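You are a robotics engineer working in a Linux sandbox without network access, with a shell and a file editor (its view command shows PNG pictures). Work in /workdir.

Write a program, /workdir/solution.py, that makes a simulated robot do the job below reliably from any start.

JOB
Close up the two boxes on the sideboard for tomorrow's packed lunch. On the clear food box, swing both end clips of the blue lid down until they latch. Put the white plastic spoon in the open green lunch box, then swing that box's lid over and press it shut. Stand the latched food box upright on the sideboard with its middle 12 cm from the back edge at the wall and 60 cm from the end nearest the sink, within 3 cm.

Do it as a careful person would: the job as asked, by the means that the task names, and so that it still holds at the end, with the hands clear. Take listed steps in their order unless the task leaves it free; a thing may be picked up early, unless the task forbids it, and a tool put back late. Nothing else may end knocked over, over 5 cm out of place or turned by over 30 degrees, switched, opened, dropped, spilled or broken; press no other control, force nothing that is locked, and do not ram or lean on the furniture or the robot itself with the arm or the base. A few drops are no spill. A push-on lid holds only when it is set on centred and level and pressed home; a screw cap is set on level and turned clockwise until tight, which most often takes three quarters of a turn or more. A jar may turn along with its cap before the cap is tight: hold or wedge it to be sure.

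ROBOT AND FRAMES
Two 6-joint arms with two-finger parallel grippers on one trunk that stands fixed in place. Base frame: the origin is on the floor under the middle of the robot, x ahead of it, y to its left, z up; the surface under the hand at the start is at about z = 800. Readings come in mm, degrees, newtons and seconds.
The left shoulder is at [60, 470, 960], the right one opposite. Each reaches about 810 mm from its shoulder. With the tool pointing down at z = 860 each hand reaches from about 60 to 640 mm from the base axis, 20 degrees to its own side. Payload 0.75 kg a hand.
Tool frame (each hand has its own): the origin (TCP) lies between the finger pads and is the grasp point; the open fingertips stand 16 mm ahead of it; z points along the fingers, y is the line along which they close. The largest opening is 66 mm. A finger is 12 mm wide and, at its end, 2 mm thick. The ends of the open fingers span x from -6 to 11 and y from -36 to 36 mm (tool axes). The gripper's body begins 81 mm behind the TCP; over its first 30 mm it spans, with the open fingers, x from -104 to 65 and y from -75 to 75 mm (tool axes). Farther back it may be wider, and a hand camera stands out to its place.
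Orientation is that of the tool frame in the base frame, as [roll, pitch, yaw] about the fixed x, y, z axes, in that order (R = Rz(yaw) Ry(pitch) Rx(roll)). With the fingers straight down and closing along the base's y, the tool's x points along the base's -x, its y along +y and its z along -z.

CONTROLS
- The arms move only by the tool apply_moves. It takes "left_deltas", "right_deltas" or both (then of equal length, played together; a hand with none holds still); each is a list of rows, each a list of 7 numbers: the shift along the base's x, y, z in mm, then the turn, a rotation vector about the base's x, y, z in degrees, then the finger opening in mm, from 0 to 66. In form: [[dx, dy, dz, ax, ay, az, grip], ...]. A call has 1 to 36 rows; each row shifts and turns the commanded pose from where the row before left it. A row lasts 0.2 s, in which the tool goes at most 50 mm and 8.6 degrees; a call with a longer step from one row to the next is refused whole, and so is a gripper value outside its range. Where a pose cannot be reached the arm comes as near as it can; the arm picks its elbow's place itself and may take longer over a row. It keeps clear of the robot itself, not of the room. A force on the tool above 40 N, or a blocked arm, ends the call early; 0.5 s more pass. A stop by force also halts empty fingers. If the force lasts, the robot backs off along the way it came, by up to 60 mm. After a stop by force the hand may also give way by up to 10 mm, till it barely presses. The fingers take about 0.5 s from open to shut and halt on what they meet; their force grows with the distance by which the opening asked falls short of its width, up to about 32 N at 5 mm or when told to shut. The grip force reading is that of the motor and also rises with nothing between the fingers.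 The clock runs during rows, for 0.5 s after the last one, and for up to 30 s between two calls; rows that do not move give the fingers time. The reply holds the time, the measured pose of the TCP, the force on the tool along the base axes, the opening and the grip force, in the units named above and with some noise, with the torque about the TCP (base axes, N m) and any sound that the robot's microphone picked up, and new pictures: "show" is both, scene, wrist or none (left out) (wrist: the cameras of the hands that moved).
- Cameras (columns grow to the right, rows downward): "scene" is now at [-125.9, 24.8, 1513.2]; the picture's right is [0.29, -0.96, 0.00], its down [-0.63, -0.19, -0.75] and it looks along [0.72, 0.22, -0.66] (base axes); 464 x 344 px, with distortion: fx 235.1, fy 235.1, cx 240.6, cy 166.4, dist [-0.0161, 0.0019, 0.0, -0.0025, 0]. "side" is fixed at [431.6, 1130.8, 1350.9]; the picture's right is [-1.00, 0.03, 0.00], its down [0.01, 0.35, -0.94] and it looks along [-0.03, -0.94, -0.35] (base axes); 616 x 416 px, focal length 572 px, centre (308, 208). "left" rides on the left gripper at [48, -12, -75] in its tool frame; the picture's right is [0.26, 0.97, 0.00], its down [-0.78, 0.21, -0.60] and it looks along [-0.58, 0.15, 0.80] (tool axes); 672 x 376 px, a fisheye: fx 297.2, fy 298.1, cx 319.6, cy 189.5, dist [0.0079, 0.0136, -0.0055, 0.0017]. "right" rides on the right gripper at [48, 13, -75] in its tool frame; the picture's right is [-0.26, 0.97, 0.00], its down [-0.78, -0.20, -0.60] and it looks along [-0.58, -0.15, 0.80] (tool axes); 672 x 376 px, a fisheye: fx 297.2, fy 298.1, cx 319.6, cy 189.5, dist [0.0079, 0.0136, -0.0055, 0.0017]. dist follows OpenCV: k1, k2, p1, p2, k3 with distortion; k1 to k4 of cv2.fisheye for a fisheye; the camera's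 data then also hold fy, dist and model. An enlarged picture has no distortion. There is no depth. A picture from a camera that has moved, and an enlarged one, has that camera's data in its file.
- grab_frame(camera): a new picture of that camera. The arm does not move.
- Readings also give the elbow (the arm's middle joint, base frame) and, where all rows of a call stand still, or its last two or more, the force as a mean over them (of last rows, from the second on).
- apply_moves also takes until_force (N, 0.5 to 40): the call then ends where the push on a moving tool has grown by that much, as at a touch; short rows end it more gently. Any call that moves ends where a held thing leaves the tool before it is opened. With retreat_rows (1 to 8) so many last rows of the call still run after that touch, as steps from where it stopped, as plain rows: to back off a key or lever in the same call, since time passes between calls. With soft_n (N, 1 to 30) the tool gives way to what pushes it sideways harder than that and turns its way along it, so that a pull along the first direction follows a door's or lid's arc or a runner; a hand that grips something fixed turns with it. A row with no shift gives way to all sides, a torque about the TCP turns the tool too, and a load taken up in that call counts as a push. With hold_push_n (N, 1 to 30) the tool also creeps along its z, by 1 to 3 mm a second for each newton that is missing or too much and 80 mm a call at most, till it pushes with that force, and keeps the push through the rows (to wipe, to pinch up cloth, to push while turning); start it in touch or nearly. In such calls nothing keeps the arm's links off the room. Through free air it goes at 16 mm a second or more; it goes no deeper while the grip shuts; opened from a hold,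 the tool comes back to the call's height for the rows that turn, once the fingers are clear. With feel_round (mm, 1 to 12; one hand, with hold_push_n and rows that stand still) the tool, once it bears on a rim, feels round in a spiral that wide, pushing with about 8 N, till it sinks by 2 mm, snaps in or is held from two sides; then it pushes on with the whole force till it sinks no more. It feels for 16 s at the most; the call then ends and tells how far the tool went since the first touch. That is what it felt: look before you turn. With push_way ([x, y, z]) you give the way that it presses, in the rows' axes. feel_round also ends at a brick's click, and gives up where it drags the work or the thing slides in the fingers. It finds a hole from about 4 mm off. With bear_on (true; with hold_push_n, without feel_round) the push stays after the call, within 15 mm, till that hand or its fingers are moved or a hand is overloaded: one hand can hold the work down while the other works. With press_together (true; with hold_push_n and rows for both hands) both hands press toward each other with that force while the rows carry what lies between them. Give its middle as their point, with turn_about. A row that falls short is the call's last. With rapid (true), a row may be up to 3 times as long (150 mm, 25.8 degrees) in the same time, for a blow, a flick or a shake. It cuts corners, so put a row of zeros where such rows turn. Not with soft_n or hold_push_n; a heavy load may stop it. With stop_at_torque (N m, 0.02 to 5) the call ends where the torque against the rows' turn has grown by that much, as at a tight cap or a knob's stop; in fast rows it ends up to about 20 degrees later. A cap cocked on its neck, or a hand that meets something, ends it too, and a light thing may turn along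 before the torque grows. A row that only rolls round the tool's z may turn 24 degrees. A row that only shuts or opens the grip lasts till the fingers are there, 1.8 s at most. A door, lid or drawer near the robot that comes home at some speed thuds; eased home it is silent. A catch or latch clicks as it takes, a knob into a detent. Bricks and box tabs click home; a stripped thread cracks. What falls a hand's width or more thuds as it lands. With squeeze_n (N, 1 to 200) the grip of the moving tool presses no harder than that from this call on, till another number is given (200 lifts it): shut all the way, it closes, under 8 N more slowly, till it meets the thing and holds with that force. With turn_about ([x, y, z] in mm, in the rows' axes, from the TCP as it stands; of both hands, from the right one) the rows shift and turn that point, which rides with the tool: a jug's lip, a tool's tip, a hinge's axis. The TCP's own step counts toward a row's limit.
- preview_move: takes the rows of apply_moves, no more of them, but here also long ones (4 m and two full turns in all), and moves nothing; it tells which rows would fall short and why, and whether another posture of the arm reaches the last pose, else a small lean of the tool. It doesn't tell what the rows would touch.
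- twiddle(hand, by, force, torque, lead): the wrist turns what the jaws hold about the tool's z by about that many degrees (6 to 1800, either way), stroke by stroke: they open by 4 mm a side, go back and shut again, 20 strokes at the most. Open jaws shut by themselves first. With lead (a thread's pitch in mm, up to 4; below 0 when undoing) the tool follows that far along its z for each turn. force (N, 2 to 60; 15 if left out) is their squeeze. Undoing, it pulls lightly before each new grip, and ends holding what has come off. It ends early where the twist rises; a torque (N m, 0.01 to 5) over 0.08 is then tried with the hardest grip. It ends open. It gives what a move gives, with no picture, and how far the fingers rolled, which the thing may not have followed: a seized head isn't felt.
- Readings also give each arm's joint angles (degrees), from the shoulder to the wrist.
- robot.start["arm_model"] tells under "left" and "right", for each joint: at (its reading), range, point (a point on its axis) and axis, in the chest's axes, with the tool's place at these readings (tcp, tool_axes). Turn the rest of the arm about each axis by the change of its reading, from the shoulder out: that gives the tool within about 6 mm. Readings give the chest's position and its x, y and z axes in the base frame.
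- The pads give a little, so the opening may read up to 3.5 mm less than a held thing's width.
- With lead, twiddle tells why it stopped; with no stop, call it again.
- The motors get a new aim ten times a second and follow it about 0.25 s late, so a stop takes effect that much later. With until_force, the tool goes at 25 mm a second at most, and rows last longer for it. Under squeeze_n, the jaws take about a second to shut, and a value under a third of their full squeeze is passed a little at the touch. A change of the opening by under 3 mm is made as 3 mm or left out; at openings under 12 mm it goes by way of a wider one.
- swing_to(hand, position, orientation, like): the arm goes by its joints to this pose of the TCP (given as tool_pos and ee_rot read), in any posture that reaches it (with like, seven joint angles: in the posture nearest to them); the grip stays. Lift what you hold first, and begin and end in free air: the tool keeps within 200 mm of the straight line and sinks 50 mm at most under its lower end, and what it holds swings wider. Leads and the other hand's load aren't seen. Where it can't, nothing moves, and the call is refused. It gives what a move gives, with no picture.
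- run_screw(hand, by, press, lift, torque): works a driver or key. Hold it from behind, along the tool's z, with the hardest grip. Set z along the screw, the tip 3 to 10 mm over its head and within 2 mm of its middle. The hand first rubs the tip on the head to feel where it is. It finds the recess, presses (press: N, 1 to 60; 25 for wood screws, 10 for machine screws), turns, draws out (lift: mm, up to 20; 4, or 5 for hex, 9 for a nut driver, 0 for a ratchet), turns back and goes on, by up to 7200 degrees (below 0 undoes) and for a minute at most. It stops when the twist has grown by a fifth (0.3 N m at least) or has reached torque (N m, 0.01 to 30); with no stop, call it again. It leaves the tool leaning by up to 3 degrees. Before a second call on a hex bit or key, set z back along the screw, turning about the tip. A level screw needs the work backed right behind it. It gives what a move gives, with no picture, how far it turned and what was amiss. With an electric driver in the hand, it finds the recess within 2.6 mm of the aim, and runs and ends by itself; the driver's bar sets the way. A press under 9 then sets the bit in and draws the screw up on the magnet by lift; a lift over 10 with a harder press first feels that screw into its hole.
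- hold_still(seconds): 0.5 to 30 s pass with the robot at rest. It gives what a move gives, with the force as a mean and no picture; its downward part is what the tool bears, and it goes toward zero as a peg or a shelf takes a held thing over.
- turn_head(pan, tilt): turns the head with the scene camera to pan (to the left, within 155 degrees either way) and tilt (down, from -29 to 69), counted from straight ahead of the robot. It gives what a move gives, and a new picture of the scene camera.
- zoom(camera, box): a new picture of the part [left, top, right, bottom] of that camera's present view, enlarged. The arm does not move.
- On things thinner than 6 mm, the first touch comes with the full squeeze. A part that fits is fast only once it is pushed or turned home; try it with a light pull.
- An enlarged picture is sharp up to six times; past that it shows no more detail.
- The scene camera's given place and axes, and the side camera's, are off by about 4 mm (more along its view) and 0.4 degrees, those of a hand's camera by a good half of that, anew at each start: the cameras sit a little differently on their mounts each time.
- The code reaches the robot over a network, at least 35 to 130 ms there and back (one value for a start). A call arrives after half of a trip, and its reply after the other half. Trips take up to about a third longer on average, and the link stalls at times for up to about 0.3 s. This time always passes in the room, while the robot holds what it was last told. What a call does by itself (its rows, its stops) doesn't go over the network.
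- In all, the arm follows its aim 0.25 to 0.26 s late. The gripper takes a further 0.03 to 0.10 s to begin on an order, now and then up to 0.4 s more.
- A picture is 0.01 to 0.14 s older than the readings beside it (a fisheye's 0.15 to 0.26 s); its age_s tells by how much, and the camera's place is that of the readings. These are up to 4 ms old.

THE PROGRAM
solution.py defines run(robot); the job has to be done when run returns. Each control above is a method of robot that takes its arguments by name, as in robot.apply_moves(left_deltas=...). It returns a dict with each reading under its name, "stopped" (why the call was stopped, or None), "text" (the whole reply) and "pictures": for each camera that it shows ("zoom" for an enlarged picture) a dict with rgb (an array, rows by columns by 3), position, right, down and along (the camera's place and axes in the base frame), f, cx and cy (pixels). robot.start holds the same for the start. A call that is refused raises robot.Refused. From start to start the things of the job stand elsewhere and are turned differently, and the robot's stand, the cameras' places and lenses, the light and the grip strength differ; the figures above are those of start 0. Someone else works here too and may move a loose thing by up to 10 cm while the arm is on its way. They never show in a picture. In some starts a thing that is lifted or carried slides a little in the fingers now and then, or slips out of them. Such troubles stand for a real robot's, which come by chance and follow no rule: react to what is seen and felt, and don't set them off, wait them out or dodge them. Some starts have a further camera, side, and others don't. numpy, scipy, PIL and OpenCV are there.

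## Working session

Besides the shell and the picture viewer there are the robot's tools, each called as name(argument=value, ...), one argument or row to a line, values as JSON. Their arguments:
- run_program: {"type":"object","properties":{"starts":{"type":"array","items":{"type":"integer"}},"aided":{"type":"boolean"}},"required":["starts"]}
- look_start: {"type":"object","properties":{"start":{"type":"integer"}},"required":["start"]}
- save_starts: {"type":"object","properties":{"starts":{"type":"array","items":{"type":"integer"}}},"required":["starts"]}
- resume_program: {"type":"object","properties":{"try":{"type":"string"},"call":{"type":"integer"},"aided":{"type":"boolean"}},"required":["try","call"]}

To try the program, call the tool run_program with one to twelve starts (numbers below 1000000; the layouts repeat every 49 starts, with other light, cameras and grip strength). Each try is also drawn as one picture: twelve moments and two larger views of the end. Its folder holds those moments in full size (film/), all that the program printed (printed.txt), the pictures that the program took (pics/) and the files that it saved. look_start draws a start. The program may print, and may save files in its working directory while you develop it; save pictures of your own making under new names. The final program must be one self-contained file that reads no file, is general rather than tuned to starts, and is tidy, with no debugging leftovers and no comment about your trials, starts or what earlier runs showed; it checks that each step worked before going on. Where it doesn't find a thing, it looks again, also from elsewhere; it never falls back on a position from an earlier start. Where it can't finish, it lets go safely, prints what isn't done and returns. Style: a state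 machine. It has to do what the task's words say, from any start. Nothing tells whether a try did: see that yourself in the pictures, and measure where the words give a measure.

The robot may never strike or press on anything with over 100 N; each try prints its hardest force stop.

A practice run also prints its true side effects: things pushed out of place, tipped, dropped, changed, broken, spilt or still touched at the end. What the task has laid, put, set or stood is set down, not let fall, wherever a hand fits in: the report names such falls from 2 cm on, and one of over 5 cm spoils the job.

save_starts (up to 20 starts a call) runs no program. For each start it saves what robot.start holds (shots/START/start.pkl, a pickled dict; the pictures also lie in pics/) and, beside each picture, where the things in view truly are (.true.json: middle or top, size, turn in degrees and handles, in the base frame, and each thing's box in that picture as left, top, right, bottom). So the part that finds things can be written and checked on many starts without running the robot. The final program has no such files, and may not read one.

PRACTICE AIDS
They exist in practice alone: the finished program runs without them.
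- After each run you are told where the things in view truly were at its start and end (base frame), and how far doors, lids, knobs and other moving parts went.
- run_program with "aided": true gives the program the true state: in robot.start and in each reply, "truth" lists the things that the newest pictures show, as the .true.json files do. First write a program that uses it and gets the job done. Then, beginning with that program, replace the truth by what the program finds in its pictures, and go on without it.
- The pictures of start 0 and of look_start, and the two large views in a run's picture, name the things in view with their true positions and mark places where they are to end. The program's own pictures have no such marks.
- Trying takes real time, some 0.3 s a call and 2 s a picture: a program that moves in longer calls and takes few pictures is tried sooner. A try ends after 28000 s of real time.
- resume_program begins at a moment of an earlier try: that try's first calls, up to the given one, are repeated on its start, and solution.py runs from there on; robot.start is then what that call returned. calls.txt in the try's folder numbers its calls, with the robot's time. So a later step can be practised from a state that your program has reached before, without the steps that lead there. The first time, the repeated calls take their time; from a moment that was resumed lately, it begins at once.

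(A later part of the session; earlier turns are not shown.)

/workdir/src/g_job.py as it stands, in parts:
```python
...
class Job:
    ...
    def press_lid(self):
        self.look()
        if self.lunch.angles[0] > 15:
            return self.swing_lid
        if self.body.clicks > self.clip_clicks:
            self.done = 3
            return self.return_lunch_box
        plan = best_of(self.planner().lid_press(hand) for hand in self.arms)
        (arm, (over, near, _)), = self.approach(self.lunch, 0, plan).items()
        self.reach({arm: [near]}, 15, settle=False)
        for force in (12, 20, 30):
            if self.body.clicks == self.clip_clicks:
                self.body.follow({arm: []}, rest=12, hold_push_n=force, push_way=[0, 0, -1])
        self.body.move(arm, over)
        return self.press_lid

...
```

```bash
cd /workdir; python3 brief.py 027 | grep -v "^   " | sed 's/\[make room [a-z]* box \[0. 0. 0.\]\] //g; s/return_lunch_box/RET/g' | cut -c1-1500
```

```text
027_start197 S LATCH [make room food box [-30. 40. 0.]] LATCH <#34 click> <#35 click> LATCH TAKE LAY SWING [Looking again: the hands cannot get at the lunch box.] SWING [Looking again: the hands cannot get at the lunch box.] SWING [Looking again: the hands cannot get at the lunch box.] SWING [Looking again: the hands cannot get at the lunch box.] SWING [Looking again: the hands cannot get at the lunch box.] SWING [Looking again: the hands cannot get at the lunch box.] SWING [Looking again: the hands cannot get at the lunch box.] SWING [Looking again: the hands cannot get at the lunch box.] SWING [Looking again: the hands cannot get at the lunch box.] [Not done: shutting the lunch box; standing the food box in its place.]
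027_start199 S LATCH [make room food box [-30. -40. 0.]] LATCH <#37 click> <#39 click> LATCH TAKE LAY TAKE LAY SWING SWING PRESS <#104p12 click> PRESS RET [off home [ 0.2 -0.5 0. ] -1] STAND [off [162.6 32.5 0. ]] STAND [off [7.8 3.3 0. ]] [The job is done.]
027_start200 S LATCH [make room food box [-30. 40. 0.]] LATCH <#35 click> <#37 click> LATCH TAKE LAY SWING SWING PRESS <#84p12 click> PRESS RET [off home [ 9.7 -8.9 0. ] 2] STAND [off [166.1 -10.9 0. ]] STAND [off [5.8 1.2 0. ]] [The job is done.]
027_start203 S LATCH [make room food box [-30. 0. 0.]] LATCH [make room food box [-30. 0. 0.]] LATCH <#44 click> <#46 click> LATCH TAKE LAY SWING SWING PRESS <#92p12 click> PRESS RET [off home [-1.3 0.2 0. ] 0] STAND [off [192.9 29.6 0. ]] STAND [off [1.2 0.1 0. ]] [The job is done.]
027_start205 S LATCH [make room food box [30. 0. 0.]] LATCH <#40 click, click> LATCH TAKE <#56 stop 6 (left hand): the held thing left the tool; the commanded pose is now the measured o> LAY TAKE LAY TAKE LAY SWING SWING PRESS <#122p12 click> PRESS RET [off home [-0.7 0.4 0. ] -1] STAND [off [135. 20.4 0. ]] STAND [off [10.5 -3.2 0. ]] [The job is done.]
027_start207 S LATCH [make room food box [-30. 40. 0.]] LATCH <#36 click> <#38 click> LATCH TAKE [Looking again: the spoon is not where it was.] TAKE LAY SWING SWING PRESS <#91p12 click> PRESS RET [off home [-0.7 1. 0. ] 0] STAND [off [175.9 -10.5 0. ]] STAND [off [7.4 3.2 0. ]] [The job is done.]
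027_start211 S LATCH [make room food box [-60. -40. 0.]] LATCH <#33 click> <#35 click> LATCH TAKE LAY SWING SWING PRESS <#82p12 click> PRESS RET [off home [-2.2 0.4 0. ] 0] STAND [off [195.9 65.6 0. ]] STAND [off [ 4.9 -2. 0. ]] [The job is done.]
027_start212 S LATCH [make room food box [30. 40. 0.]] LATCH <#35 click> <#38 click> LATCH TAKE LAY TAKE LAY SWING SWING PRESS <#100p12 click> PRESS RET [off home [-1.6 1.3 0. ] 0] STAND [off [108.3 -25.1 0. ]] STAND [off [12.3 6.4 0. ]] STAND [off [5.4 4.1 0. ]] [The job is done.]
027_start221 S LATCH [make room food box [-30. 0. 0.]] LATCH <#38 click> <#40 click> LATCH TAKE [Looking again: the spoon is not where it was.] TAKE LAY SWING SWING PRESS <#96p12 click> PRESS RET [off home [14.5 -6.8 0. ] -1] RET [off home [ 3.3 -1.5 0. ] 0] STAND [off [165.7 32. 0. ]] STAND [off [6.4 4.2 0. ]] [The job is done.]
```

```bash
cd /workdir && ls && wc -l src/*.py && cat src/g_job.py
```

```text
a.txt
aligns.py
av.py
b.txt
brief.py
build.sh
coll.py
ds.py
exp1.py
exp2.py
exp3.py
fit0.py
fit1.py
grip0.py
lib.py
mont.py
old
pics
replay.py
runs
shots
show.sh
solution.py
squeeze.py
src
start0
t1.py
t10.py
t11.py
t12.py
t13.py
t14.py
t15.py
t16.py
t17.py
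t18.py
t19.py
t2.py
t20.py
t21.py
t22.py
t23.py
t24.py
t25.py
t26.py
t27.py
t28.py
t29.py
t3.py
t4.py
t5.py
t6.py
t7.py
t8.py
t9.py
tab.py
tab2.py
  115 src/a_kin.py
  188 src/b_shapes.py
   60 src/c_cam.py
  178 src/d_see.py
   88 src/d_zroom.py
  181 src/e_arm.py
  324 src/f_plan.py
  395 src/g_job.py
   48 src/rec.py
 1577 total


# ---------------------------------------------------------------- the job

PARKED = {hand: (xyz(265, 1.02 * at[1], 1040), pointing(0, 0)) for hand, at in SHOULDER.items()}
HEAD, HEAD_ASIDE = dict(pan=7, tilt=45), (dict(pan=32, tilt=38), dict(pan=-20, tilt=50))
STEPS = ("latching the food box", "putting the spoon in the lunch box", "shutting the lunch box",
         "standing the food box in its place")


def note(*words):
    print(*words)


@dataclass
class Load:
    """The spoon in a hand: the grasp, its points in the tool frame, the pose over its old place and the readings there."""
    arm: Arm
    grasp: tuple
    points: np.ndarray
    over: tuple
    readings: list


class Job:
    """The state machine. A state looks, then either hands over or does its work and comes round again to check it."""

    def __init__(self, robot):
        self.body = Body(robot)
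        self.arms = self.body.arms
        self.eyes = {hand: Eye(Camera(robot.start["pictures"][hand]), arm) for hand, arm in self.arms.items()}
        self.has_side_camera = "side" in robot.start["pictures"]
        self.room = self.food = self.lunch = self.spoon = self.load = None
        self.lunch_home = None      # the lunch box as it would stand if the robot had not moved it
        self.lunch_handled = False  # whether a hand has been at it since it was last seen
        self.view = None            # the scene camera's picture, until an arm sets out again
        self.lid_angles = ()        # where the lunch box's lid may stand since it was last seen
        self.clip_clicks = 0        # the clicks that the food box has made; any later one is the lunch box's
        self.doubted = None         # the thing that a hand's camera last failed to find in its place
        self.visits = Counter()     # how often each state has been entered
        self.setbacks = 0
        self.done = 0               # how many of the steps

    # ------------------------------------------------------------ looking

    def things(self):
        return [thing for thing in (self.food, self.lunch, self.spoon) if thing]

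    def blockers(self, camera, kind=None):
        """The arms, and the things that stand nearer to a camera than the one of this kind."""
        parts = [part for arm in self.arms.values()
                 for part in arm_parts(arm)[:4 if np.linalg.norm(arm.p - camera.position) < 120 else None]]
        things = sorted(self.things(), key=lambda thing: np.linalg.norm(thing.origin - camera.position))
        for thing in things if kind in map(type, things) else ():
            if type(thing) is kind:
                break
            parts += thing.parts()
        return parts

    def views(self, kind):
        """The scene camera's picture, and then pictures from elsewhere, each with its camera's name."""
        yield "scene", self.view
        for aside in HEAD_ASIDE:
            self.body.turn_head(aside)
            yield "scene", self.body.picture("scene")
        if self.has_side_camera:
            yield "side", self.body.picture("side")
        for hand in self.arms:
            yield hand, self.body.picture(hand)
        for thing in (self.lunch, self.food) if kind is Spoon else ():
            yield self.peek(thing)

    def plausible(self, thing):
        """Whether a find lies on the sideboard and, if it is the spoon, not within the food box."""
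        return ((self.room is None or self.room.bears(thing))
                and (type(thing) is not Spoon or self.food.distance(thing.origin + 30 * UP) > -10))

    def measure(self, kind, name, view, yaw=None):
        """A thing of this kind in a camera's view, measured in an enlarged picture where that helps; or None."""
        walls = self.lunch.near_walls(view.position) if view.fisheye and kind is Spoon else []
        for thing in [thing for thing in search(kind, view, self.blockers(view) + walls, yaw) if self.plausible(thing)][:1]:
            close = view if view.fisheye else self.body.enlarged(name, view, np.vstack(thing.parts()))
            sight = Sight(close, kind.mask(close.rgb), self.blockers(view, None if view.fisheye else kind) + walls)
            thing = fitted(thing, sight)
            if kind is LunchBox and thing.angles[0] < 35:
                thing = fitted(LunchBox([*thing.state[:3], LunchBox.LID_DOWN]), sight, free=3)
            overlap, shown = sight.match(thing.parts())
            note("seen", name, kind.name, thing.state, "%.2f %.2f" % (overlap, shown))
            if overlap > kind.least_overlap and shown > (0.3 if view.fisheye else 0.4):
                return thing
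        return None

    def locate(self, kind, yaw=None):
        for name, view in self.views(kind):
            thing = self.measure(kind, name, view, yaw) or yaw is not None and self.measure(kind, name, view)
            if thing:
                if view is not self.view:
                    self.view = None
                return thing
        self.view = None
        raise Retry(f"the {kind.name} is not to be seen")

    def scene(self):
        if self.view is None:
            self.park()
            self.body.turn_head(HEAD)
            self.view = self.body.picture("scene")
        return self.view

    def look(self):
        """Bring the places of the two boxes up to date."""
        if self.view is None:
            self.scene()
            self.food = self.locate(FoodBox)
            self.scene()
            before, self.lunch = self.lunch, self.locate(LunchBox, self.lunch and self.lunch.yaw)
            if not self.lunch_handled:
                self.lunch_home = LunchBox(self.lunch_home.state + self.lunch.state - before.state) if before else self.lunch
            self.lunch_handled, self.lid_angles = False, ()

    def align(self, arm, thing, spread):
        """Find how far a hand truly stands off its reading, from its own camera's view of a thing.

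        A poorer match will do where the thing was doubted before and has since been seen at the same place.
        """
        camera = self.body.picture(arm.name)
        held = [self.load.points @ arm.R.T + arm.p] if self.load else []
        sight = Sight(camera, thing.mask(camera.rgb), self.blockers(camera.corrected(arm.p, arm.error), type(thing)) + held)
        parts = thing.parts()

        def model(error):
            return [(part - arm.p - error[:3]) @ from_vector(error[3:]) + arm.p for part in parts]

        error, overlap = sight.best_fit(model, arm.error, spread)
        note("align", arm.name, thing.name, error, "%.2f %.2f" % sight.match(model(error)), arm.q.round())
        confirmed = type(self.doubted) is type(thing) and np.abs(self.doubted.state - thing.state)[:3].max() < 4
        if (overlap < thing.least_overlap - (0.25 if confirmed else 0.06)
                or np.linalg.norm(error[:3]) > 30 or np.linalg.norm(error[3:]) > 13):
            self.doubted = thing
            raise Retry(f"the {thing.name} is not where it was")
        arm.error = error
        return camera.corrected(arm.p, error)

    def peek(self, thing):
        """A hand's picture down into or round a thing, with that hand's name."""
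        plan = best_of(self.planner().overlook(hand, thing) for hand in self.arms)
        if not plan:
            raise Retry(f"no hand can look at the {thing.name}")
        self.park(but=plan.hand)
        self.travel({self.arms[plan.hand]: plan.poses[0]}, 66)
        return plan.hand, self.align(self.arms[plan.hand], thing, HAND_SPREAD)

    # ------------------------------------------------------------ moving

    def planner(self):
        return Planner(self.room, self.food, self.lunch, self.spoon, self.setbacks)

    def laden(self, arm):
        return self.load is not None and self.load.arm is arm

    def bulk(self, arm, opening):
        """Points over a hand and what it holds."""
        return np.vstack([hand_points(8), self.load.points]) if self.laden(arm) else hand_points(opening)

    def travel(self, goals, opening=None):
        """Take arms through free air to poses; on the way the fingers take an opening."""
        lids = [LunchBox([*self.lunch.state[:3], angle]) for angle in self.lid_angles]
        self.view, paths = None, {}
        for arm, pose in goals.items():
            arm.grip = arm.grip if opening is None else float(opening)
            stops = self.planner().route(arm.name, inverse(arm.name, *arm.true_pose()), inverse(arm.name, *pose),
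                                         self.bulk(arm, arm.grip), lids, self.laden(arm))
            paths[arm] = arm.sweep([inverse(arm.name, *arm.command(forward(arm.name, q)[2:])) for q in stops])
        if not self.body.follow(paths):
            raise Retry("an arm was stopped on its way")

    def park(self, but=None):
        """Take the arms out of the scene camera's view."""
        rests = {arm: PARKED[hand] for hand, arm in self.arms.items() if hand != but}
        for arm in filter(self.laden, rests):
            plan = self.planner().aside(arm.name, self.load.grasp)
            rests[arm] = plan.poses[0] if plan else self.load.over
        away = {arm: pose for arm, pose in rests.items() if np.linalg.norm(arm.p - pose[0]) > 50}
        if away and self.room:
            self.travel(away)
        elif away:
            self.body.follow({arm: arm.line([(xyz(215, arm.p[1], min(arm.p[2], 1070)), arm.R), pose], 30)
                              for arm, pose in away.items()})
        for arm in rests:
            arm.error = np.zeros(6)

    def approach(self, thing, opening, *plans):
        """Bring hands to their plans' first poses, as their cameras see them against a thing; gives arms and poses."""
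        if not all(plans):
            raise Retry(f"the hands cannot get at the {thing.name}")
        work = {self.arms[plan.hand]: plan for plan in plans}
        self.travel({arm: self.planner().viewpoint(plan, thing, self.eyes[arm.name], opening, self.bulk(arm, opening))
                     for arm, plan in work.items()}, opening)
        for arm in work:
            self.align(arm, thing, HAND_SPREAD)
        self.reach({arm: [arm.command(plan.poses[0])] for arm, plan in work.items()}, 15, settle=False)
        for arm in work:
            self.align(arm, thing, HAND_SPREAD / 3)
        self.lunch_handled |= thing is self.lunch
        return {arm: [arm.command(pose) for pose in plan.poses] for arm, plan in work.items()}

    def reach(self, ways, step, settle=True):
        """Take hands along straight lines through free air, and make sure that they get there."""
        if not self.body.follow({arm: arm.line(poses, step) for arm, poses in ways.items()}):
            raise Retry("a hand was stopped on its way")
        if settle:
            self.body.settle({arm: poses[-1] for arm, poses in ways.items()})

    def release_spoon(self, *retreat):
        arm, self.load = self.load.arm, None
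        self.body.grip(arm, 20)
        self.body.move(arm, *retreat, step=12)

    def holds_spoon(self):
        if self.load and self.load.arm.gap < 0.2:
            self.load = None
        return self.load is not None

    def put_spoon_back(self):
        arm, (over, (p, R)) = self.load.arm, self.load.readings
        self.travel({arm: self.load.over})
        self.reach({arm: [over]}, 15)
        self.body.move(arm, (p + 3 * UP, R), step=8, loaded=True)
        self.release_spoon(over)

    def slide(self, box, goal, swivel=0.0):
        """Bear on a box with the open fingertips and slide it to a place."""
        (arm, (_, (p0, R0), *way, back)), = self.approach(box, 50, self.planner().slide(box, goal, swivel)).items()
        self.reach({arm: [(p0 + 7 * UP, R0)]}, 15)
        bear = dict(hold_push_n=7, push_way=[0, 0, -1])
        self.body.follow({arm: []}, rest=7, **bear)
        sunk = (arm.p - p0) * UP
        if self.body.move(arm, *[(p + sunk, R) for p, R in way], step=8, **bear):
            if box is self.food:
                self.food = box.moved(goal, swivel)
            else:
                self.spoon = self.spoon and self.spoon.moved(self.spoon.origin + goal - box.origin)
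                self.lunch = box.moved(goal, swivel)
        left = arm.p - way[-1][0]
        self.body.move(arm, (arm.p + 25 * UP, arm.R), (back[0] + left + 10 * UP, arm.R), step=15)

    def made_room(self, box, plans_for, enough):
        """Slide a box to a better place for some plans if there is one; tells whether there was."""
        place = self.planner().better_place(box, plans_for, enough)
        note("make room", box.name, place - box.origin)
        if np.linalg.norm(place - box.origin) < 1:
            return False
        self.slide(box, place)
        return True

    # ------------------------------------------------------------ states

    def survey(self):
        self.view = None
        self.look()
        view = self.scene()
        self.spoon = self.measure(Spoon, "scene", view)
        room = Room.find(view, self.things(), self.blockers(view))
        if room is None:
            raise Retry("the sideboard's edges are not to be seen")
        close = self.body.enlarged("scene", view, room.world(block((-400, 0), (-720, 0), (0,))))
        room = Room.find(close, self.things(), self.blockers(view)) or room
        room.map_clutter(view, self.things(), self.blockers(view))
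        self.room = room
        note("room", room.state, room.goal())
        return self.latch_clips

    def latch_clips(self):
        self.look()
        if self.body.clicks >= 2 and self.food.angles.max() < 60:
            self.done, self.clip_clicks = 1, self.body.clicks
            return self.take_spoon
        if self.made_room(self.food, Planner.clips, 28):
            return self.latch_clips
        poses = self.approach(self.food, 0, *self.planner().clips())
        for stage in (1, 2):
            self.reach({arm: some[stage:stage + 1] for arm, some in poses.items()}, 10)
        inward = {arm: unit(some[3][0] - some[2][0]) for arm, some in poses.items()}
        if self.body.follow({arm: arm.line(some[3:], 4) for arm, some in poses.items()}, loaded=True):
            self.body.squeeze(inward, lambda: self.body.clicks >= 2)
        self.body.follow({arm: arm.line([(arm.p - 22 * inward[arm], arm.R)], 10) for arm in poses})
        self.body.follow({arm: arm.line([(some[0][0] - 6 * inward[arm], some[0][1])], 15) for arm, some in poses.items()})
        return self.latch_clips

    def take_spoon(self):
        self.look()
        self.scene()
        self.spoon = self.locate(Spoon)
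        if self.lunch.contains(self.spoon):
            return self.spoon_packed()
        self.park()
        pick, grasp = self.planner().spoon_move(self.spoon)
        (arm, (over, (p, R))), = self.approach(self.spoon, 28, pick).items()
        self.reach({arm: [(p + 12 * UP, R)]}, 15)
        self.body.follow({arm: []}, rest=7, hold_push_n=3, push_way=[0, 0, -1])
        self.body.grip(arm, 0)
        points = (np.vstack(self.spoon.parts()) - pick.poses[1][0]) @ pick.poses[1][1]
        self.load, self.spoon = Load(arm, grasp, points, pick.poses[0], [over, (arm.p, arm.R)]), None
        self.body.move(arm, over, step=12)
        return self.lay_spoon

    def lay_spoon(self):
        if not self.holds_spoon():
            return self.take_spoon
        put = self.planner().spoon_put(self.load.arm.name, self.load.grasp)
        (arm, (over, low, down)), = self.approach(self.lunch, 0, put).items()
        self.reach({arm: [low]}, 12)
        self.body.move(arm, down, step=8, loaded=True)
        self.release_spoon(low, over)
        self.spoon = self.measure(Spoon, *self.peek(self.lunch))
        return self.spoon_packed() if self.spoon and self.lunch.contains(self.spoon) else self.take_spoon

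    def spoon_packed(self):
        self.done = 2
        return self.swing_lid

    def swing_lid(self):
        self.look()
        if self.lunch.angles[0] < 15:
            self.spoon = None
            return self.press_lid
        if self.made_room(self.lunch, Planner.lid_pushes, 22):
            return self.swing_lid
        (arm, (_, behind, *sweep)), = self.approach(self.lunch, 0, *self.planner().lid_pushes()).items()
        self.reach({arm: [behind]}, 12)
        self.lid_angles = np.linspace(0, min(self.lunch.angles[0], 55), 4)
        self.body.move(arm, *sweep, step=8)
        return self.swing_lid

    def press_lid(self):
        self.look()
        if self.lunch.angles[0] > 15:
            return self.swing_lid
        if self.body.clicks > self.clip_clicks:
            self.done = 3
            return self.return_lunch_box
        plan = best_of(self.planner().lid_press(hand) for hand in self.arms)
        (arm, (over, near, _)), = self.approach(self.lunch, 0, plan).items()
        self.reach({arm: [near]}, 15, settle=False)
        for force in (12, 20, 30):
            if self.body.clicks == self.clip_clicks:
                self.body.follow({arm: []}, rest=12, hold_push_n=force, push_way=[0, 0, -1])
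        self.body.move(arm, over)
        return self.press_lid

    def return_lunch_box(self):
        self.look()
        home, swivel = self.planner().clear_of_goal(self.lunch_home.origin), wrap(self.lunch_home.yaw - self.lunch.yaw)
        note("off home", home - self.lunch.origin, round(swivel))
        if np.linalg.norm(home - self.lunch.origin) < (15 if self.visits[self.return_lunch_box] == 1 else 35) and abs(swivel) < 22:
            return self.stand_food_box
        if self.visits[self.return_lunch_box] > 4:
            print("The lunch box is not back in its place.")
            return self.stand_food_box
        self.slide(self.lunch, home, swivel)
        return self.return_lunch_box

    def stand_food_box(self):
        self.look()
        goal = self.room.goal()
        note("off", goal - self.food.origin)
        if np.linalg.norm(goal - self.food.origin) < min(6 + 3 * self.visits[self.stand_food_box], 22):
            self.done = 4
            return None
        self.slide(self.food, goal)
        return self.stand_food_box

    def run(self):
        state, unsure = self.survey, False
        while state and self.visits[state] < 9:
            self.visits[state] += 1
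            note("==", state.__name__)
            try:
                if unsure:
                    self.view = None
                    self.holds_spoon()
                    self.look()
                state, unsure = state(), False
            except (Retry, self.body.robot.Refused) as trouble:
                print(f"Looking again: {trouble}.")
                self.setbacks, unsure = self.setbacks + 1, True
        with suppress(Retry, self.body.robot.Refused):
            if self.holds_spoon():
                self.put_spoon_back()
            self.park()
        print("The job is done." if self.done == len(STEPS) else "Not done: " + "; ".join(STEPS[self.done:]) + ".")


def run(robot):
    Job(robot).run()
```

```bash
cd /workdir && cat src/f_plan.py
```

```text
# ---------------------------------------------------------------- planning

TIP = np.array([3.0, 0, 16])                # middle of the fingers' ends, in the tool frame
HAND_CAMERA = np.array([48.0, 0, -75])
WHOLE_HAND, BEHIND_TIPS, BEHIND_FINGERS = 100, -25, -63     # what must keep clear: all short of this tool z
FOREARM_RADII = np.array([34, 34, 34, 34, 34, 26, 26, 26, 26, 30, 45, 45])     # from the wrist to the elbow


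@dataclass
class Plan:
    """Tool poses for one hand; it first stops at the first of them to look."""
    hand: str
    poses: list
    score: float
    clearance: float


@dataclass(order=True)
class Way:
    """Postures for an arm to pass through, with their cost, their least clearance and what that falls short by."""
    cost: float
    clearance: float
    lack: float
    stops: np.ndarray = field(compare=False)


def over_top(points):
    return points[..., 2] - TOP


def clearance(hand, q, points, obstacles):
    """Least distance of an arm from obstacles, each a distance function and how much of the hand it counts for."""
    elbow, wrist, p, R = forward(hand, q)
    links = np.moveaxis(np.linspace(wrist, elbow, len(FOREARM_RADII)), 0, -2)
    cloud = points @ transposed(R) + p[..., None, :]
    return np.minimum.reduce([np.minimum(distance(cloud[..., points[:, 2] < reach, :]).min(-1),
                                         (distance(links) - FOREARM_RADII).min(-1)) for distance, reach in obstacles])


def choose(hand, p, R, cost, gap, obstacles, least=6.0, ample=22.0):
    """The best of many candidates, each a row of poses; obstacles has a list for each pose, or None."""
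    R = np.broadcast_to(R if R.ndim == 4 else R[:, None], p.shape + (3,))
    q = inverse(hand, p, R)
    slack = joint_slack(q).min(1)
    merit = np.minimum(slack, 16) - cost
    points = hand_points(gap)
    corners = np.vstack([part[[0, 3, 5, 6]] for part in hand_parts(gap)])

    def best_among(batch, cloud, to_beat):
        free = np.full(len(batch), ample)
        for stage in reversed([k for k, some in enumerate(obstacles) if some]):
            if len(batch):
                free = np.minimum(free, clearance(hand, q[batch, stage], cloud, obstacles[stage]))
            keep = (free >= least) & (merit[batch] + free > to_beat)
            batch, free = batch[keep], free[keep]
        return sorted(zip(merit[batch] + free, free, batch), reverse=True)

    order, best = np.flatnonzero(slack > 2), (-np.inf, 0, None)
    order = order[np.argsort(-merit[order])]
    for first in range(0, len(order), 1500):
        if merit[order[first]] + ample <= best[0]:
            break
        hopeful = best_among(order[first:first + 1500], corners, best[0])
        for at in range(0, min(len(hopeful), 300), 30):
            batch = np.array([k for bound, _, k in hopeful[at:at + 30] if bound > best[0]], int)
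            best = (best_among(batch, points, best[0]) or [best])[0]
    score, free, k = best
    return None if k is None else Plan(hand, list(zip(p[k], R[k])), score, free)


def best_of(plans):
    return max((plan for plan in plans if plan), key=lambda plan: plan.score, default=None)


def azimuth(v):
    return np.degrees(np.arctan2(v[..., 1], v[..., 0]))


def tool_at(R, tool_point, *places):
    """TCP positions that bring a point of the tool to each of the places in turn."""
    return np.stack([place - turned(R, tool_point) for place in places], 1)


def lowest_tip(R):
    """The lower edge of the fingers' ends, in the tool frame."""
    return TIP - 6 * xyz(np.clip(4 * R[..., 2, 0], -1, 1), 0, 0)


class Planner:
    """Finds hand poses and ways among the things as they were last seen."""

    def __init__(self, room, food, lunch, spoon=None, setbacks=0):
        self.room, self.food, self.lunch, self.spoon = room, food, lunch, spoon
        self.random, self.setbacks = np.random.default_rng(setbacks), setbacks

    def obstacles(self, food=WHOLE_HAND, lunch=WHOLE_HAND, top=WHOLE_HAND):
        every = [(self.room.distance, WHOLE_HAND), (over_top, top), (self.food.distance, food), (self.lunch.distance, lunch)]
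        return [(distance, reach) for distance, reach in every if reach is not None]

    def route(self, hand, start, goal, points, extra=(), laden=False):
        """Postures that lead from start to goal, bent at random until the way is free and short.

        A laden hand keeps low and over the sideboard where it can.
        """
        obstacles = self.obstacles() + [(thing.distance, WHOLE_HAND) for thing in extra]
        ends = clearance(hand, np.array([start, goal]), points, obstacles)
        low = np.clip(np.minimum(start, goal), JOINT_LOW, JOINT_LOW + [0, 0, 12, 0, 6, 0])
        straight = start + np.array([0, 0.12, 0.3, 0.5, 0.7, 0.88, 1])[:, None] * (goal - start)

        def judged(stops):
            stops = np.vstack([start, np.clip(stops[1:-1], low, JOINT_HIGH), goal])
            q = np.vstack([np.linspace(a, b, int(np.linalg.norm((b - a) / [2, 2, 2.5, 5, 5, 10])) + 2)[1:]
                           for a, b in zip(stops, stops[1:])])
            places = self.room.local(forward(hand, np.vstack([start, q]))[2])
            steps = np.linalg.norm(np.diff(places, axis=0), axis=1)
            gone = np.cumsum(steps)
            wanted = np.minimum(32, np.minimum(ends[0] + gone / 5, ends[1] + (gone[-1] - gone) / 5) - 2)
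            free = clearance(hand, q, points, obstacles)
            lack = np.maximum(wanted - free, 0)
            risk = laden * steps @ (places[1:, 2] / 200 + np.clip((40 - Room.DEPTH - places[1:, 0]) / 20, 0, 4))
            return Way(2 * lack.max() + lack.sum() / 4 + (gone[-1] + risk) / 60, free.min(), lack.max(), stops)

        def bent(stops, most):
            bump = np.exp(-((np.arange(7) - self.random.uniform(0.5, 5.5)) / self.random.uniform(0.7, 4)) ** 2)[:, None]
            shift = self.random.normal(0, self.random.uniform(1, most) * np.array([1, 1, 1.3, 1, 1.5, 1]))
            return stops + bump * (shift * (self.random.random(6) < 0.6) + (straight - stops) * self.random.choice([0, 0, 0.3]))

        best = judged(straight)
        for attempt in range(4):
            if best.lack < 2 + 3 * attempt and (attempt or not laden):
                break
            arches = [straight + np.sin(np.linspace(0, np.pi, 7))[:, None] ** 0.5 * [0, lean, bend, 0, wrist, 0]
                      for lean, bend, wrist in grid((-8, -20, -35), (-10, 10, 35), (-20, 0, 25)).T]
            way = min(map(judged, [bent(straight, 25) for _ in range(40)] if attempt % 2 else [straight, *arches]))
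            for _ in range(150 if laden or way.lack > 2 else 40):
                way = min(way, judged(bent(way.stops, 12)))
            best = min(best, way)
        if best.clearance < min(10, ends.min() - 5):
            raise Retry(f"the {hand} arm has no free way")
        return best.stops[1:]

    def aside(self, hand, grasp):
        """A pose low over the sideboard, out of the scene camera's way, in which a hand can wait with the spoon."""
        x, y, yaw = grid(range(50 - Room.DEPTH, -250, 40), range(-900, -59, 40), range(0, 360, 30))
        p = self.room.world(xyz(x, y, 90))
        cost = np.linalg.norm(p - SHOULDER[hand], axis=1) / 8 - np.minimum(self.lunch.distance(p), 250) / 8
        return choose(hand, p[:, None], turn(2, yaw) @ grasp[1], cost, 8, [self.obstacles()], least=25, ample=50)

    def viewpoint(self, plan, thing, eye, gap, points):
        """A pose near a plan's first one from which the hand's camera fixes the hand well against a thing.

        After setbacks the choice varies, so that a poor view is not tried again and again.
        """
        p0, R0 = plan.poses[0]
        back, rise, side, nod = grid((0, 35, 70, 105), (0, 40), (-50, 0, 50), (-12, 0, 12, 24))
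        shares = np.array([1, 0.66, 0.33])
        shift = xyz(side, 0, -back) @ R0.T + rise[:, None] * UP
        p, R = p0 + shift[:, None] * shares[:, None], R0 @ turn(1, nod[:, None] * shares)
        q = inverse(plan.hand, p, R)
        free = clearance(plan.hand, q, points, self.obstacles())
        cost = (6 * np.array([eye.doubt(thing, pose, gap) for pose in zip(p[:, 0], R[:, 0])])
                + np.linalg.norm(shift, axis=1) / 25 + np.abs(nod) / 8 + np.maximum(28 - free[:, 0], 0)
                + 3 * np.maximum(14 - free.min(1), 0) + 3 * np.maximum(6 - joint_slack(q).min(1), 0)
                + self.random.uniform(0, 4 * min(self.setbacks, 2), len(p)))
        return p[cost.argmin(), 0], R[cost.argmin(), 0]

    def overlook(self, hand, thing):
        """A pose from which a hand's camera looks down into or round a thing."""
        swing, tilt, roll, away = grid(range(-30, 31, 15), range(10, 56, 5), range(-160, 161, 40), (80, 115, 150))
        R = pointing(azimuth(thing.origin - SHOULDER[hand]) + swing, tilt, roll)
        p = thing.origin + 30 * R[..., 0] - away[:, None] * R[..., 2]
        slant = np.degrees(np.arccos(unit(p + turned(R, HAND_CAMERA) - thing.origin)[:, 2]))
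        cost = np.maximum(slant, 25) / 2 + np.abs(swing) / 15 + np.abs(roll) / 60 + np.abs(away - 150) / 12
        return choose(hand, p[:, None], R, cost, 66, [self.obstacles()], least=15, ample=30)

    def clip(self, hand, end):
        """Shut fingers come down on the clip at one end (+1 or -1) and then push it toward the box."""
        swing, tilt, roll = grid(range(-50, 51, 5), range(30, 61, 5), range(-90, 91, 30))
        R = pointing(self.food.yaw + 90 + 90 * end + swing, tilt, roll)
        places = [self.food.world([end * out, 0, z]) for out, z in ((104, 105), (100, 72), (100, 40), (90, 40))]
        cost = (swing / 16) ** 2 + np.abs(tilt - 45) / 3 + np.abs(roll) / 25
        near = self.obstacles(food=BEHIND_TIPS, top=BEHIND_TIPS)
        return choose(hand, tool_at(R, 2 * TIP - lowest_tip(R), *places), R, cost, 0, [self.obstacles(), near, near, near])

    def clips(self):
        left_end = 1 if self.food.R[1, 0] > 0 else -1
        return [self.clip("left", left_end), self.clip("right", -left_end)]

    def spoon_pick(self, hand, spoon, grasp):
        """Poses over the spoon and at it; a grasp is a place along it and the tool's axes in its frame."""
        along, axes = grasp
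        lean = np.array([0.0, -8, 8, -16, 16])
        R = turn(0, lean) @ axes
        p = spoon.world(xyz(along - 8 * axes[0, 2] / axes[2, 2], 0, np.abs(lean) / 6) - turned(R, lowest_tip(R)))
        R = spoon.R @ R
        cost = (lean / 5) ** 2 + abs(along) / 8 + 7 * abs(axes[0, 2])
        return choose(hand, np.stack([p - 55 * R[..., 2], p], 1), R, cost, 24, [self.obstacles(top=BEHIND_TIPS)] * 2, ample=18)

    def spoon_put(self, hand, grasp):
        """Poses over the lunch box and down in it, where the spoon or the fingers meet its floor."""
        along, axes = grasp
        x, y, skew, way, lean, pitch = grid((-8, 0, 8), range(-36, 13, 12), range(-30, 31, 10), (0, 180),
                                            range(-32, 33, 8), (-12, -6, 0, 6, 12))
        lay = turn(2, skew + way) @ turn(1, pitch) @ turn(0, lean)
        tips = np.array([along - 8 * axes[0, 2] / axes[2, 2], 0, 0])
        held = turned(lay[:, None], np.vstack([Spoon.BOWL, Spoon.HANDLE, tips]))
        middle = xyz(x, y, 5 - np.abs(pitch) / 2 - held[..., 2].min(1))
        margin = -LunchBox.outside(held + middle[:, None]).max(1)
        cost = np.abs(lean) / 5 + (pitch / 4) ** 2 + 0.7 * np.maximum(18 - margin, 0)
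        p = self.lunch.world(middle + turned(lay, tips - axes @ lowest_tip(axes)))
        p, fit = np.stack([p + 65 * UP, p + 30 * UP, p], 1), margin > 7
        return choose(hand, p[fit], self.lunch.R @ lay[fit] @ axes, cost[fit], 20, [self.obstacles(top=BEHIND_TIPS)] * 3, ample=18)

    def spoon_move(self, spoon):
        """The grasp that suits both ends of the spoon's way best, with the plan for taking it."""
        grasps = [(along, pointing(*angles)) for along, *angles in grid((0, -22, -45), (0, 180), range(0, 51, 10), (0, 180)).T]
        picks = [(plan, grasp) for grasp in grasps for hand in SHOULDER if (plan := self.spoon_pick(hand, spoon, grasp))]
        best = (-np.inf, None, None)
        for pick, grasp in sorted(picks, key=lambda pair: -pair[0].score):
            put = pick.score > best[0] and self.spoon_put(pick.hand, grasp)
            if put and min(pick.score, put.score + 3) > best[0]:
                best = (min(pick.score, put.score + 3), pick, grasp)
        return best[1:]

    def lid_obstacles(self, angles, reach):
        lids = [(lambda points, a=a: self.lunch.lid_distance(points, a), reach) for a in angles]
        return self.obstacles(lunch=None) + [(self.lunch.tray_distance, WHOLE_HAND)] + lids

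    def lid_push(self, hand):
        """Shut fingers get behind the open lid and push it over till it falls."""
        box, angle = self.lunch, self.lunch.angles[0]
        x, y, off, swing, tilt, roll = grid((-60, -30, 0, 30, 60), (-42, -30, -15), (20, 40, 60, 80), range(-75, 76, 15),
                                            range(15, 76, 10), (0, 90, -90, 180))
        R = pointing(azimuth(box.origin - SHOULDER[hand]) + swing, tilt, roll)
        facing = R[..., 2] @ box.R @ turn(0, -angle) @ -UP
        cost = 12 * np.maximum(0.4 - facing, 0) + off / 15 + (x / 30) ** 2 + np.abs(y + 30) / 5 + np.abs(roll) / 60
        fit = facing > -0.45
        x, y, off, R, cost = x[fit], y[fit], off[fit], R[fit], cost[fit]
        angles = np.linspace(angle, max(min(angle - 25, 52), 10), 4)
        arc = [box.world(box.swung(xyz(x, y, box.LID_TOP), a)) for a in angles]
        behind = arc[0] + off[:, None] * box.R[:, 1]
        swept = [self.lid_obstacles([a, a - 12, a - 24], BEHIND_FINGERS) for a in angles]
        obstacles = [self.obstacles(), self.obstacles(), *swept, self.lid_obstacles(angles[-1:], WHOLE_HAND)]
        p = tool_at(R, TIP, behind - 35 * R[..., 2] + 20 * UP, behind, *arc, arc[-1] - 25 * R[..., 2] + 50 * UP)
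        return choose(hand, p, R, cost, 0, obstacles, least=10)

    def lid_pushes(self):
        return [best_of(self.lid_push(hand) for hand in SHOULDER)]

    def lid_press(self, hand):
        """Shut fingers come down on the lowered lid, near its catch but over the box's foot."""
        x, swing, tilt = grid((-25, 0, 25), range(-45, 46, 15), range(0, 61, 5))
        R = pointing(azimuth(self.lunch.origin - SHOULDER[hand]) + swing, tilt)
        place = self.lunch.world(xyz(x, -44, self.lunch.LID_TOP))
        cost = np.abs(x) / 12 + np.abs(swing) / 10 + np.abs(tilt - 15) / 6
        p = tool_at(R, lowest_tip(R), place + 35 * UP - 35 * R[..., 2], place + 10 * UP, place - 10 * UP)
        return choose(hand, p, R, cost, 0, [self.obstacles(), self.obstacles(lunch=BEHIND_TIPS), None])

    def way(self, box, goal):
        """Places, close after one another, through which a box can slide to a goal."""
        others = [thing.distance for thing in (self.food, self.lunch, self.room) if thing is not box]
        if self.spoon and not self.lunch.contains(self.spoon):
            others.append(self.spoon.distance)
        start, bulk = box.origin, box.bulk() - box.origin
        ways = [np.vstack([np.linspace(a, b, int(np.linalg.norm(b - a) / 25) + 2)[1:] for a, b in zip(stops, stops[1:])])
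                for stops in ([start, goal], *([start, start + (goal - start) * share, goal] for share in np.eye(3)[:2]))]

        def free(places):
            return np.minimum.reduce([distance(places[:, None] + bulk).min(1) for distance in others])

        wanted = min(18, free(np.array([start, goal])).min())
        way = max(ways, key=lambda places: min(wanted - 3, free(places).min()))
        return way if free(way).min() > min(2, free(start[None])[0] - 3) else None

    def slide(self, box, goal, swivel=0.0):
        """The open fingertips bear on a box and slide it to a goal, turning it on the way by swivel.

        Past a tilt of 40 degrees the fingers bear with their smooth backs, and ahead of its middle they would tip the box.
        """
        way = self.way(box, goal)
        if way is None:
            return None
        others = self.obstacles(**{"food" if box is self.food else "lunch": None})
        spoon = [(self.spoon.distance, WHOLE_HAND)] if self.spoon else []
        itself = [(box.distance, WHOLE_HAND), *spoon] if box is self.lunch and box.angles[0] > 15 else []
        spots, plans = box.spots(), []
        for hand in SHOULDER:
            k, swing, tilt, roll = grid(range(len(spots)), range(-60, 61, 10), range(0, 41, 4), (0, 180))
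            spot, R = spots[k.astype(int)], pointing(azimuth(goal - SHOULDER[hand]) + swing, tilt, roll)
            ahead = np.maximum(spot @ unit(box.local(goal) + 1e-6), 0) * spot[:, 2] / 70
            cost = (np.abs(R[:, :, 1] @ box.R[:, 1]) * 6 + np.abs(swing) / 20 + np.abs(tilt - 20) / 6 + roll / 30
                    + np.maximum(tilt - 32, 0) / 2 + np.linalg.norm(spot[:, :2], axis=1) / 15 + (ahead / 4) ** 2)
            down = box.world(spot) - turned(R, lowest_tip(R)) - box.origin
            lift = 25 * UP - (115 - spot[:, 2:]) * 0.7 * R[..., 2]
            turns = turn(2, swivel * np.r_[0, np.linspace(0, 1, len(way) + 1), 1])
            p = np.stack([down + lift, *[down] * (len(way) + 1), down + lift], 1)
            p = turned(turns, p) + np.vstack([box.origin, box.origin, way, goal])
            obstacles = [others + itself] * 2 + [others] * (len(way) + 1)
            plans.append(choose(hand, p, turns @ R[:, None], cost, 50, [
                [(distance, BEHIND_TIPS if distance is over_top else reach) for distance, reach in some] for some in obstacles]))
        return best_of(plans)

    def clear_of_goal(self, place):
        """The nearest place to this one at which the lunch box leaves the food box's goal free."""
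        bulk, away = self.food.moved(self.room.goal()).bulk(), self.room.R[:, 1] * np.sign((place - self.room.goal())[1])
        while self.lunch.moved(place).distance(bulk).min() < 20:
            place = place + 10 * away
        return place

    def better_place(self, box, plans_for, enough):
        """The nearest place for a box at which some plans score well enough; it may be the present one."""
        best = (-np.inf, box.origin)
        for shift in sorted(xyz(*grid(range(-180, 31, 30), range(-120, 121, 40)), 0), key=np.linalg.norm):
            place, cost = box.origin + shift, np.linalg.norm(shift) / 15 + 4 * shift.any()
            if enough - cost <= best[0]:
                break
            if self.room.local(place)[0] > 110 - Room.DEPTH and (not shift.any() or self.way(box, place) is not None):
                food, lunch = (thing.moved(place) if thing is box else thing for thing in (self.food, self.lunch))
                plans = plans_for(Planner(self.room, food, lunch))
                worth = min(enough, *(plan.score for plan in plans)) - cost if all(plans) else -np.inf
                if worth > best[0] and (not shift.any() or self.slide(box, place)):
                    best = (worth, place)
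        return best[1]
```

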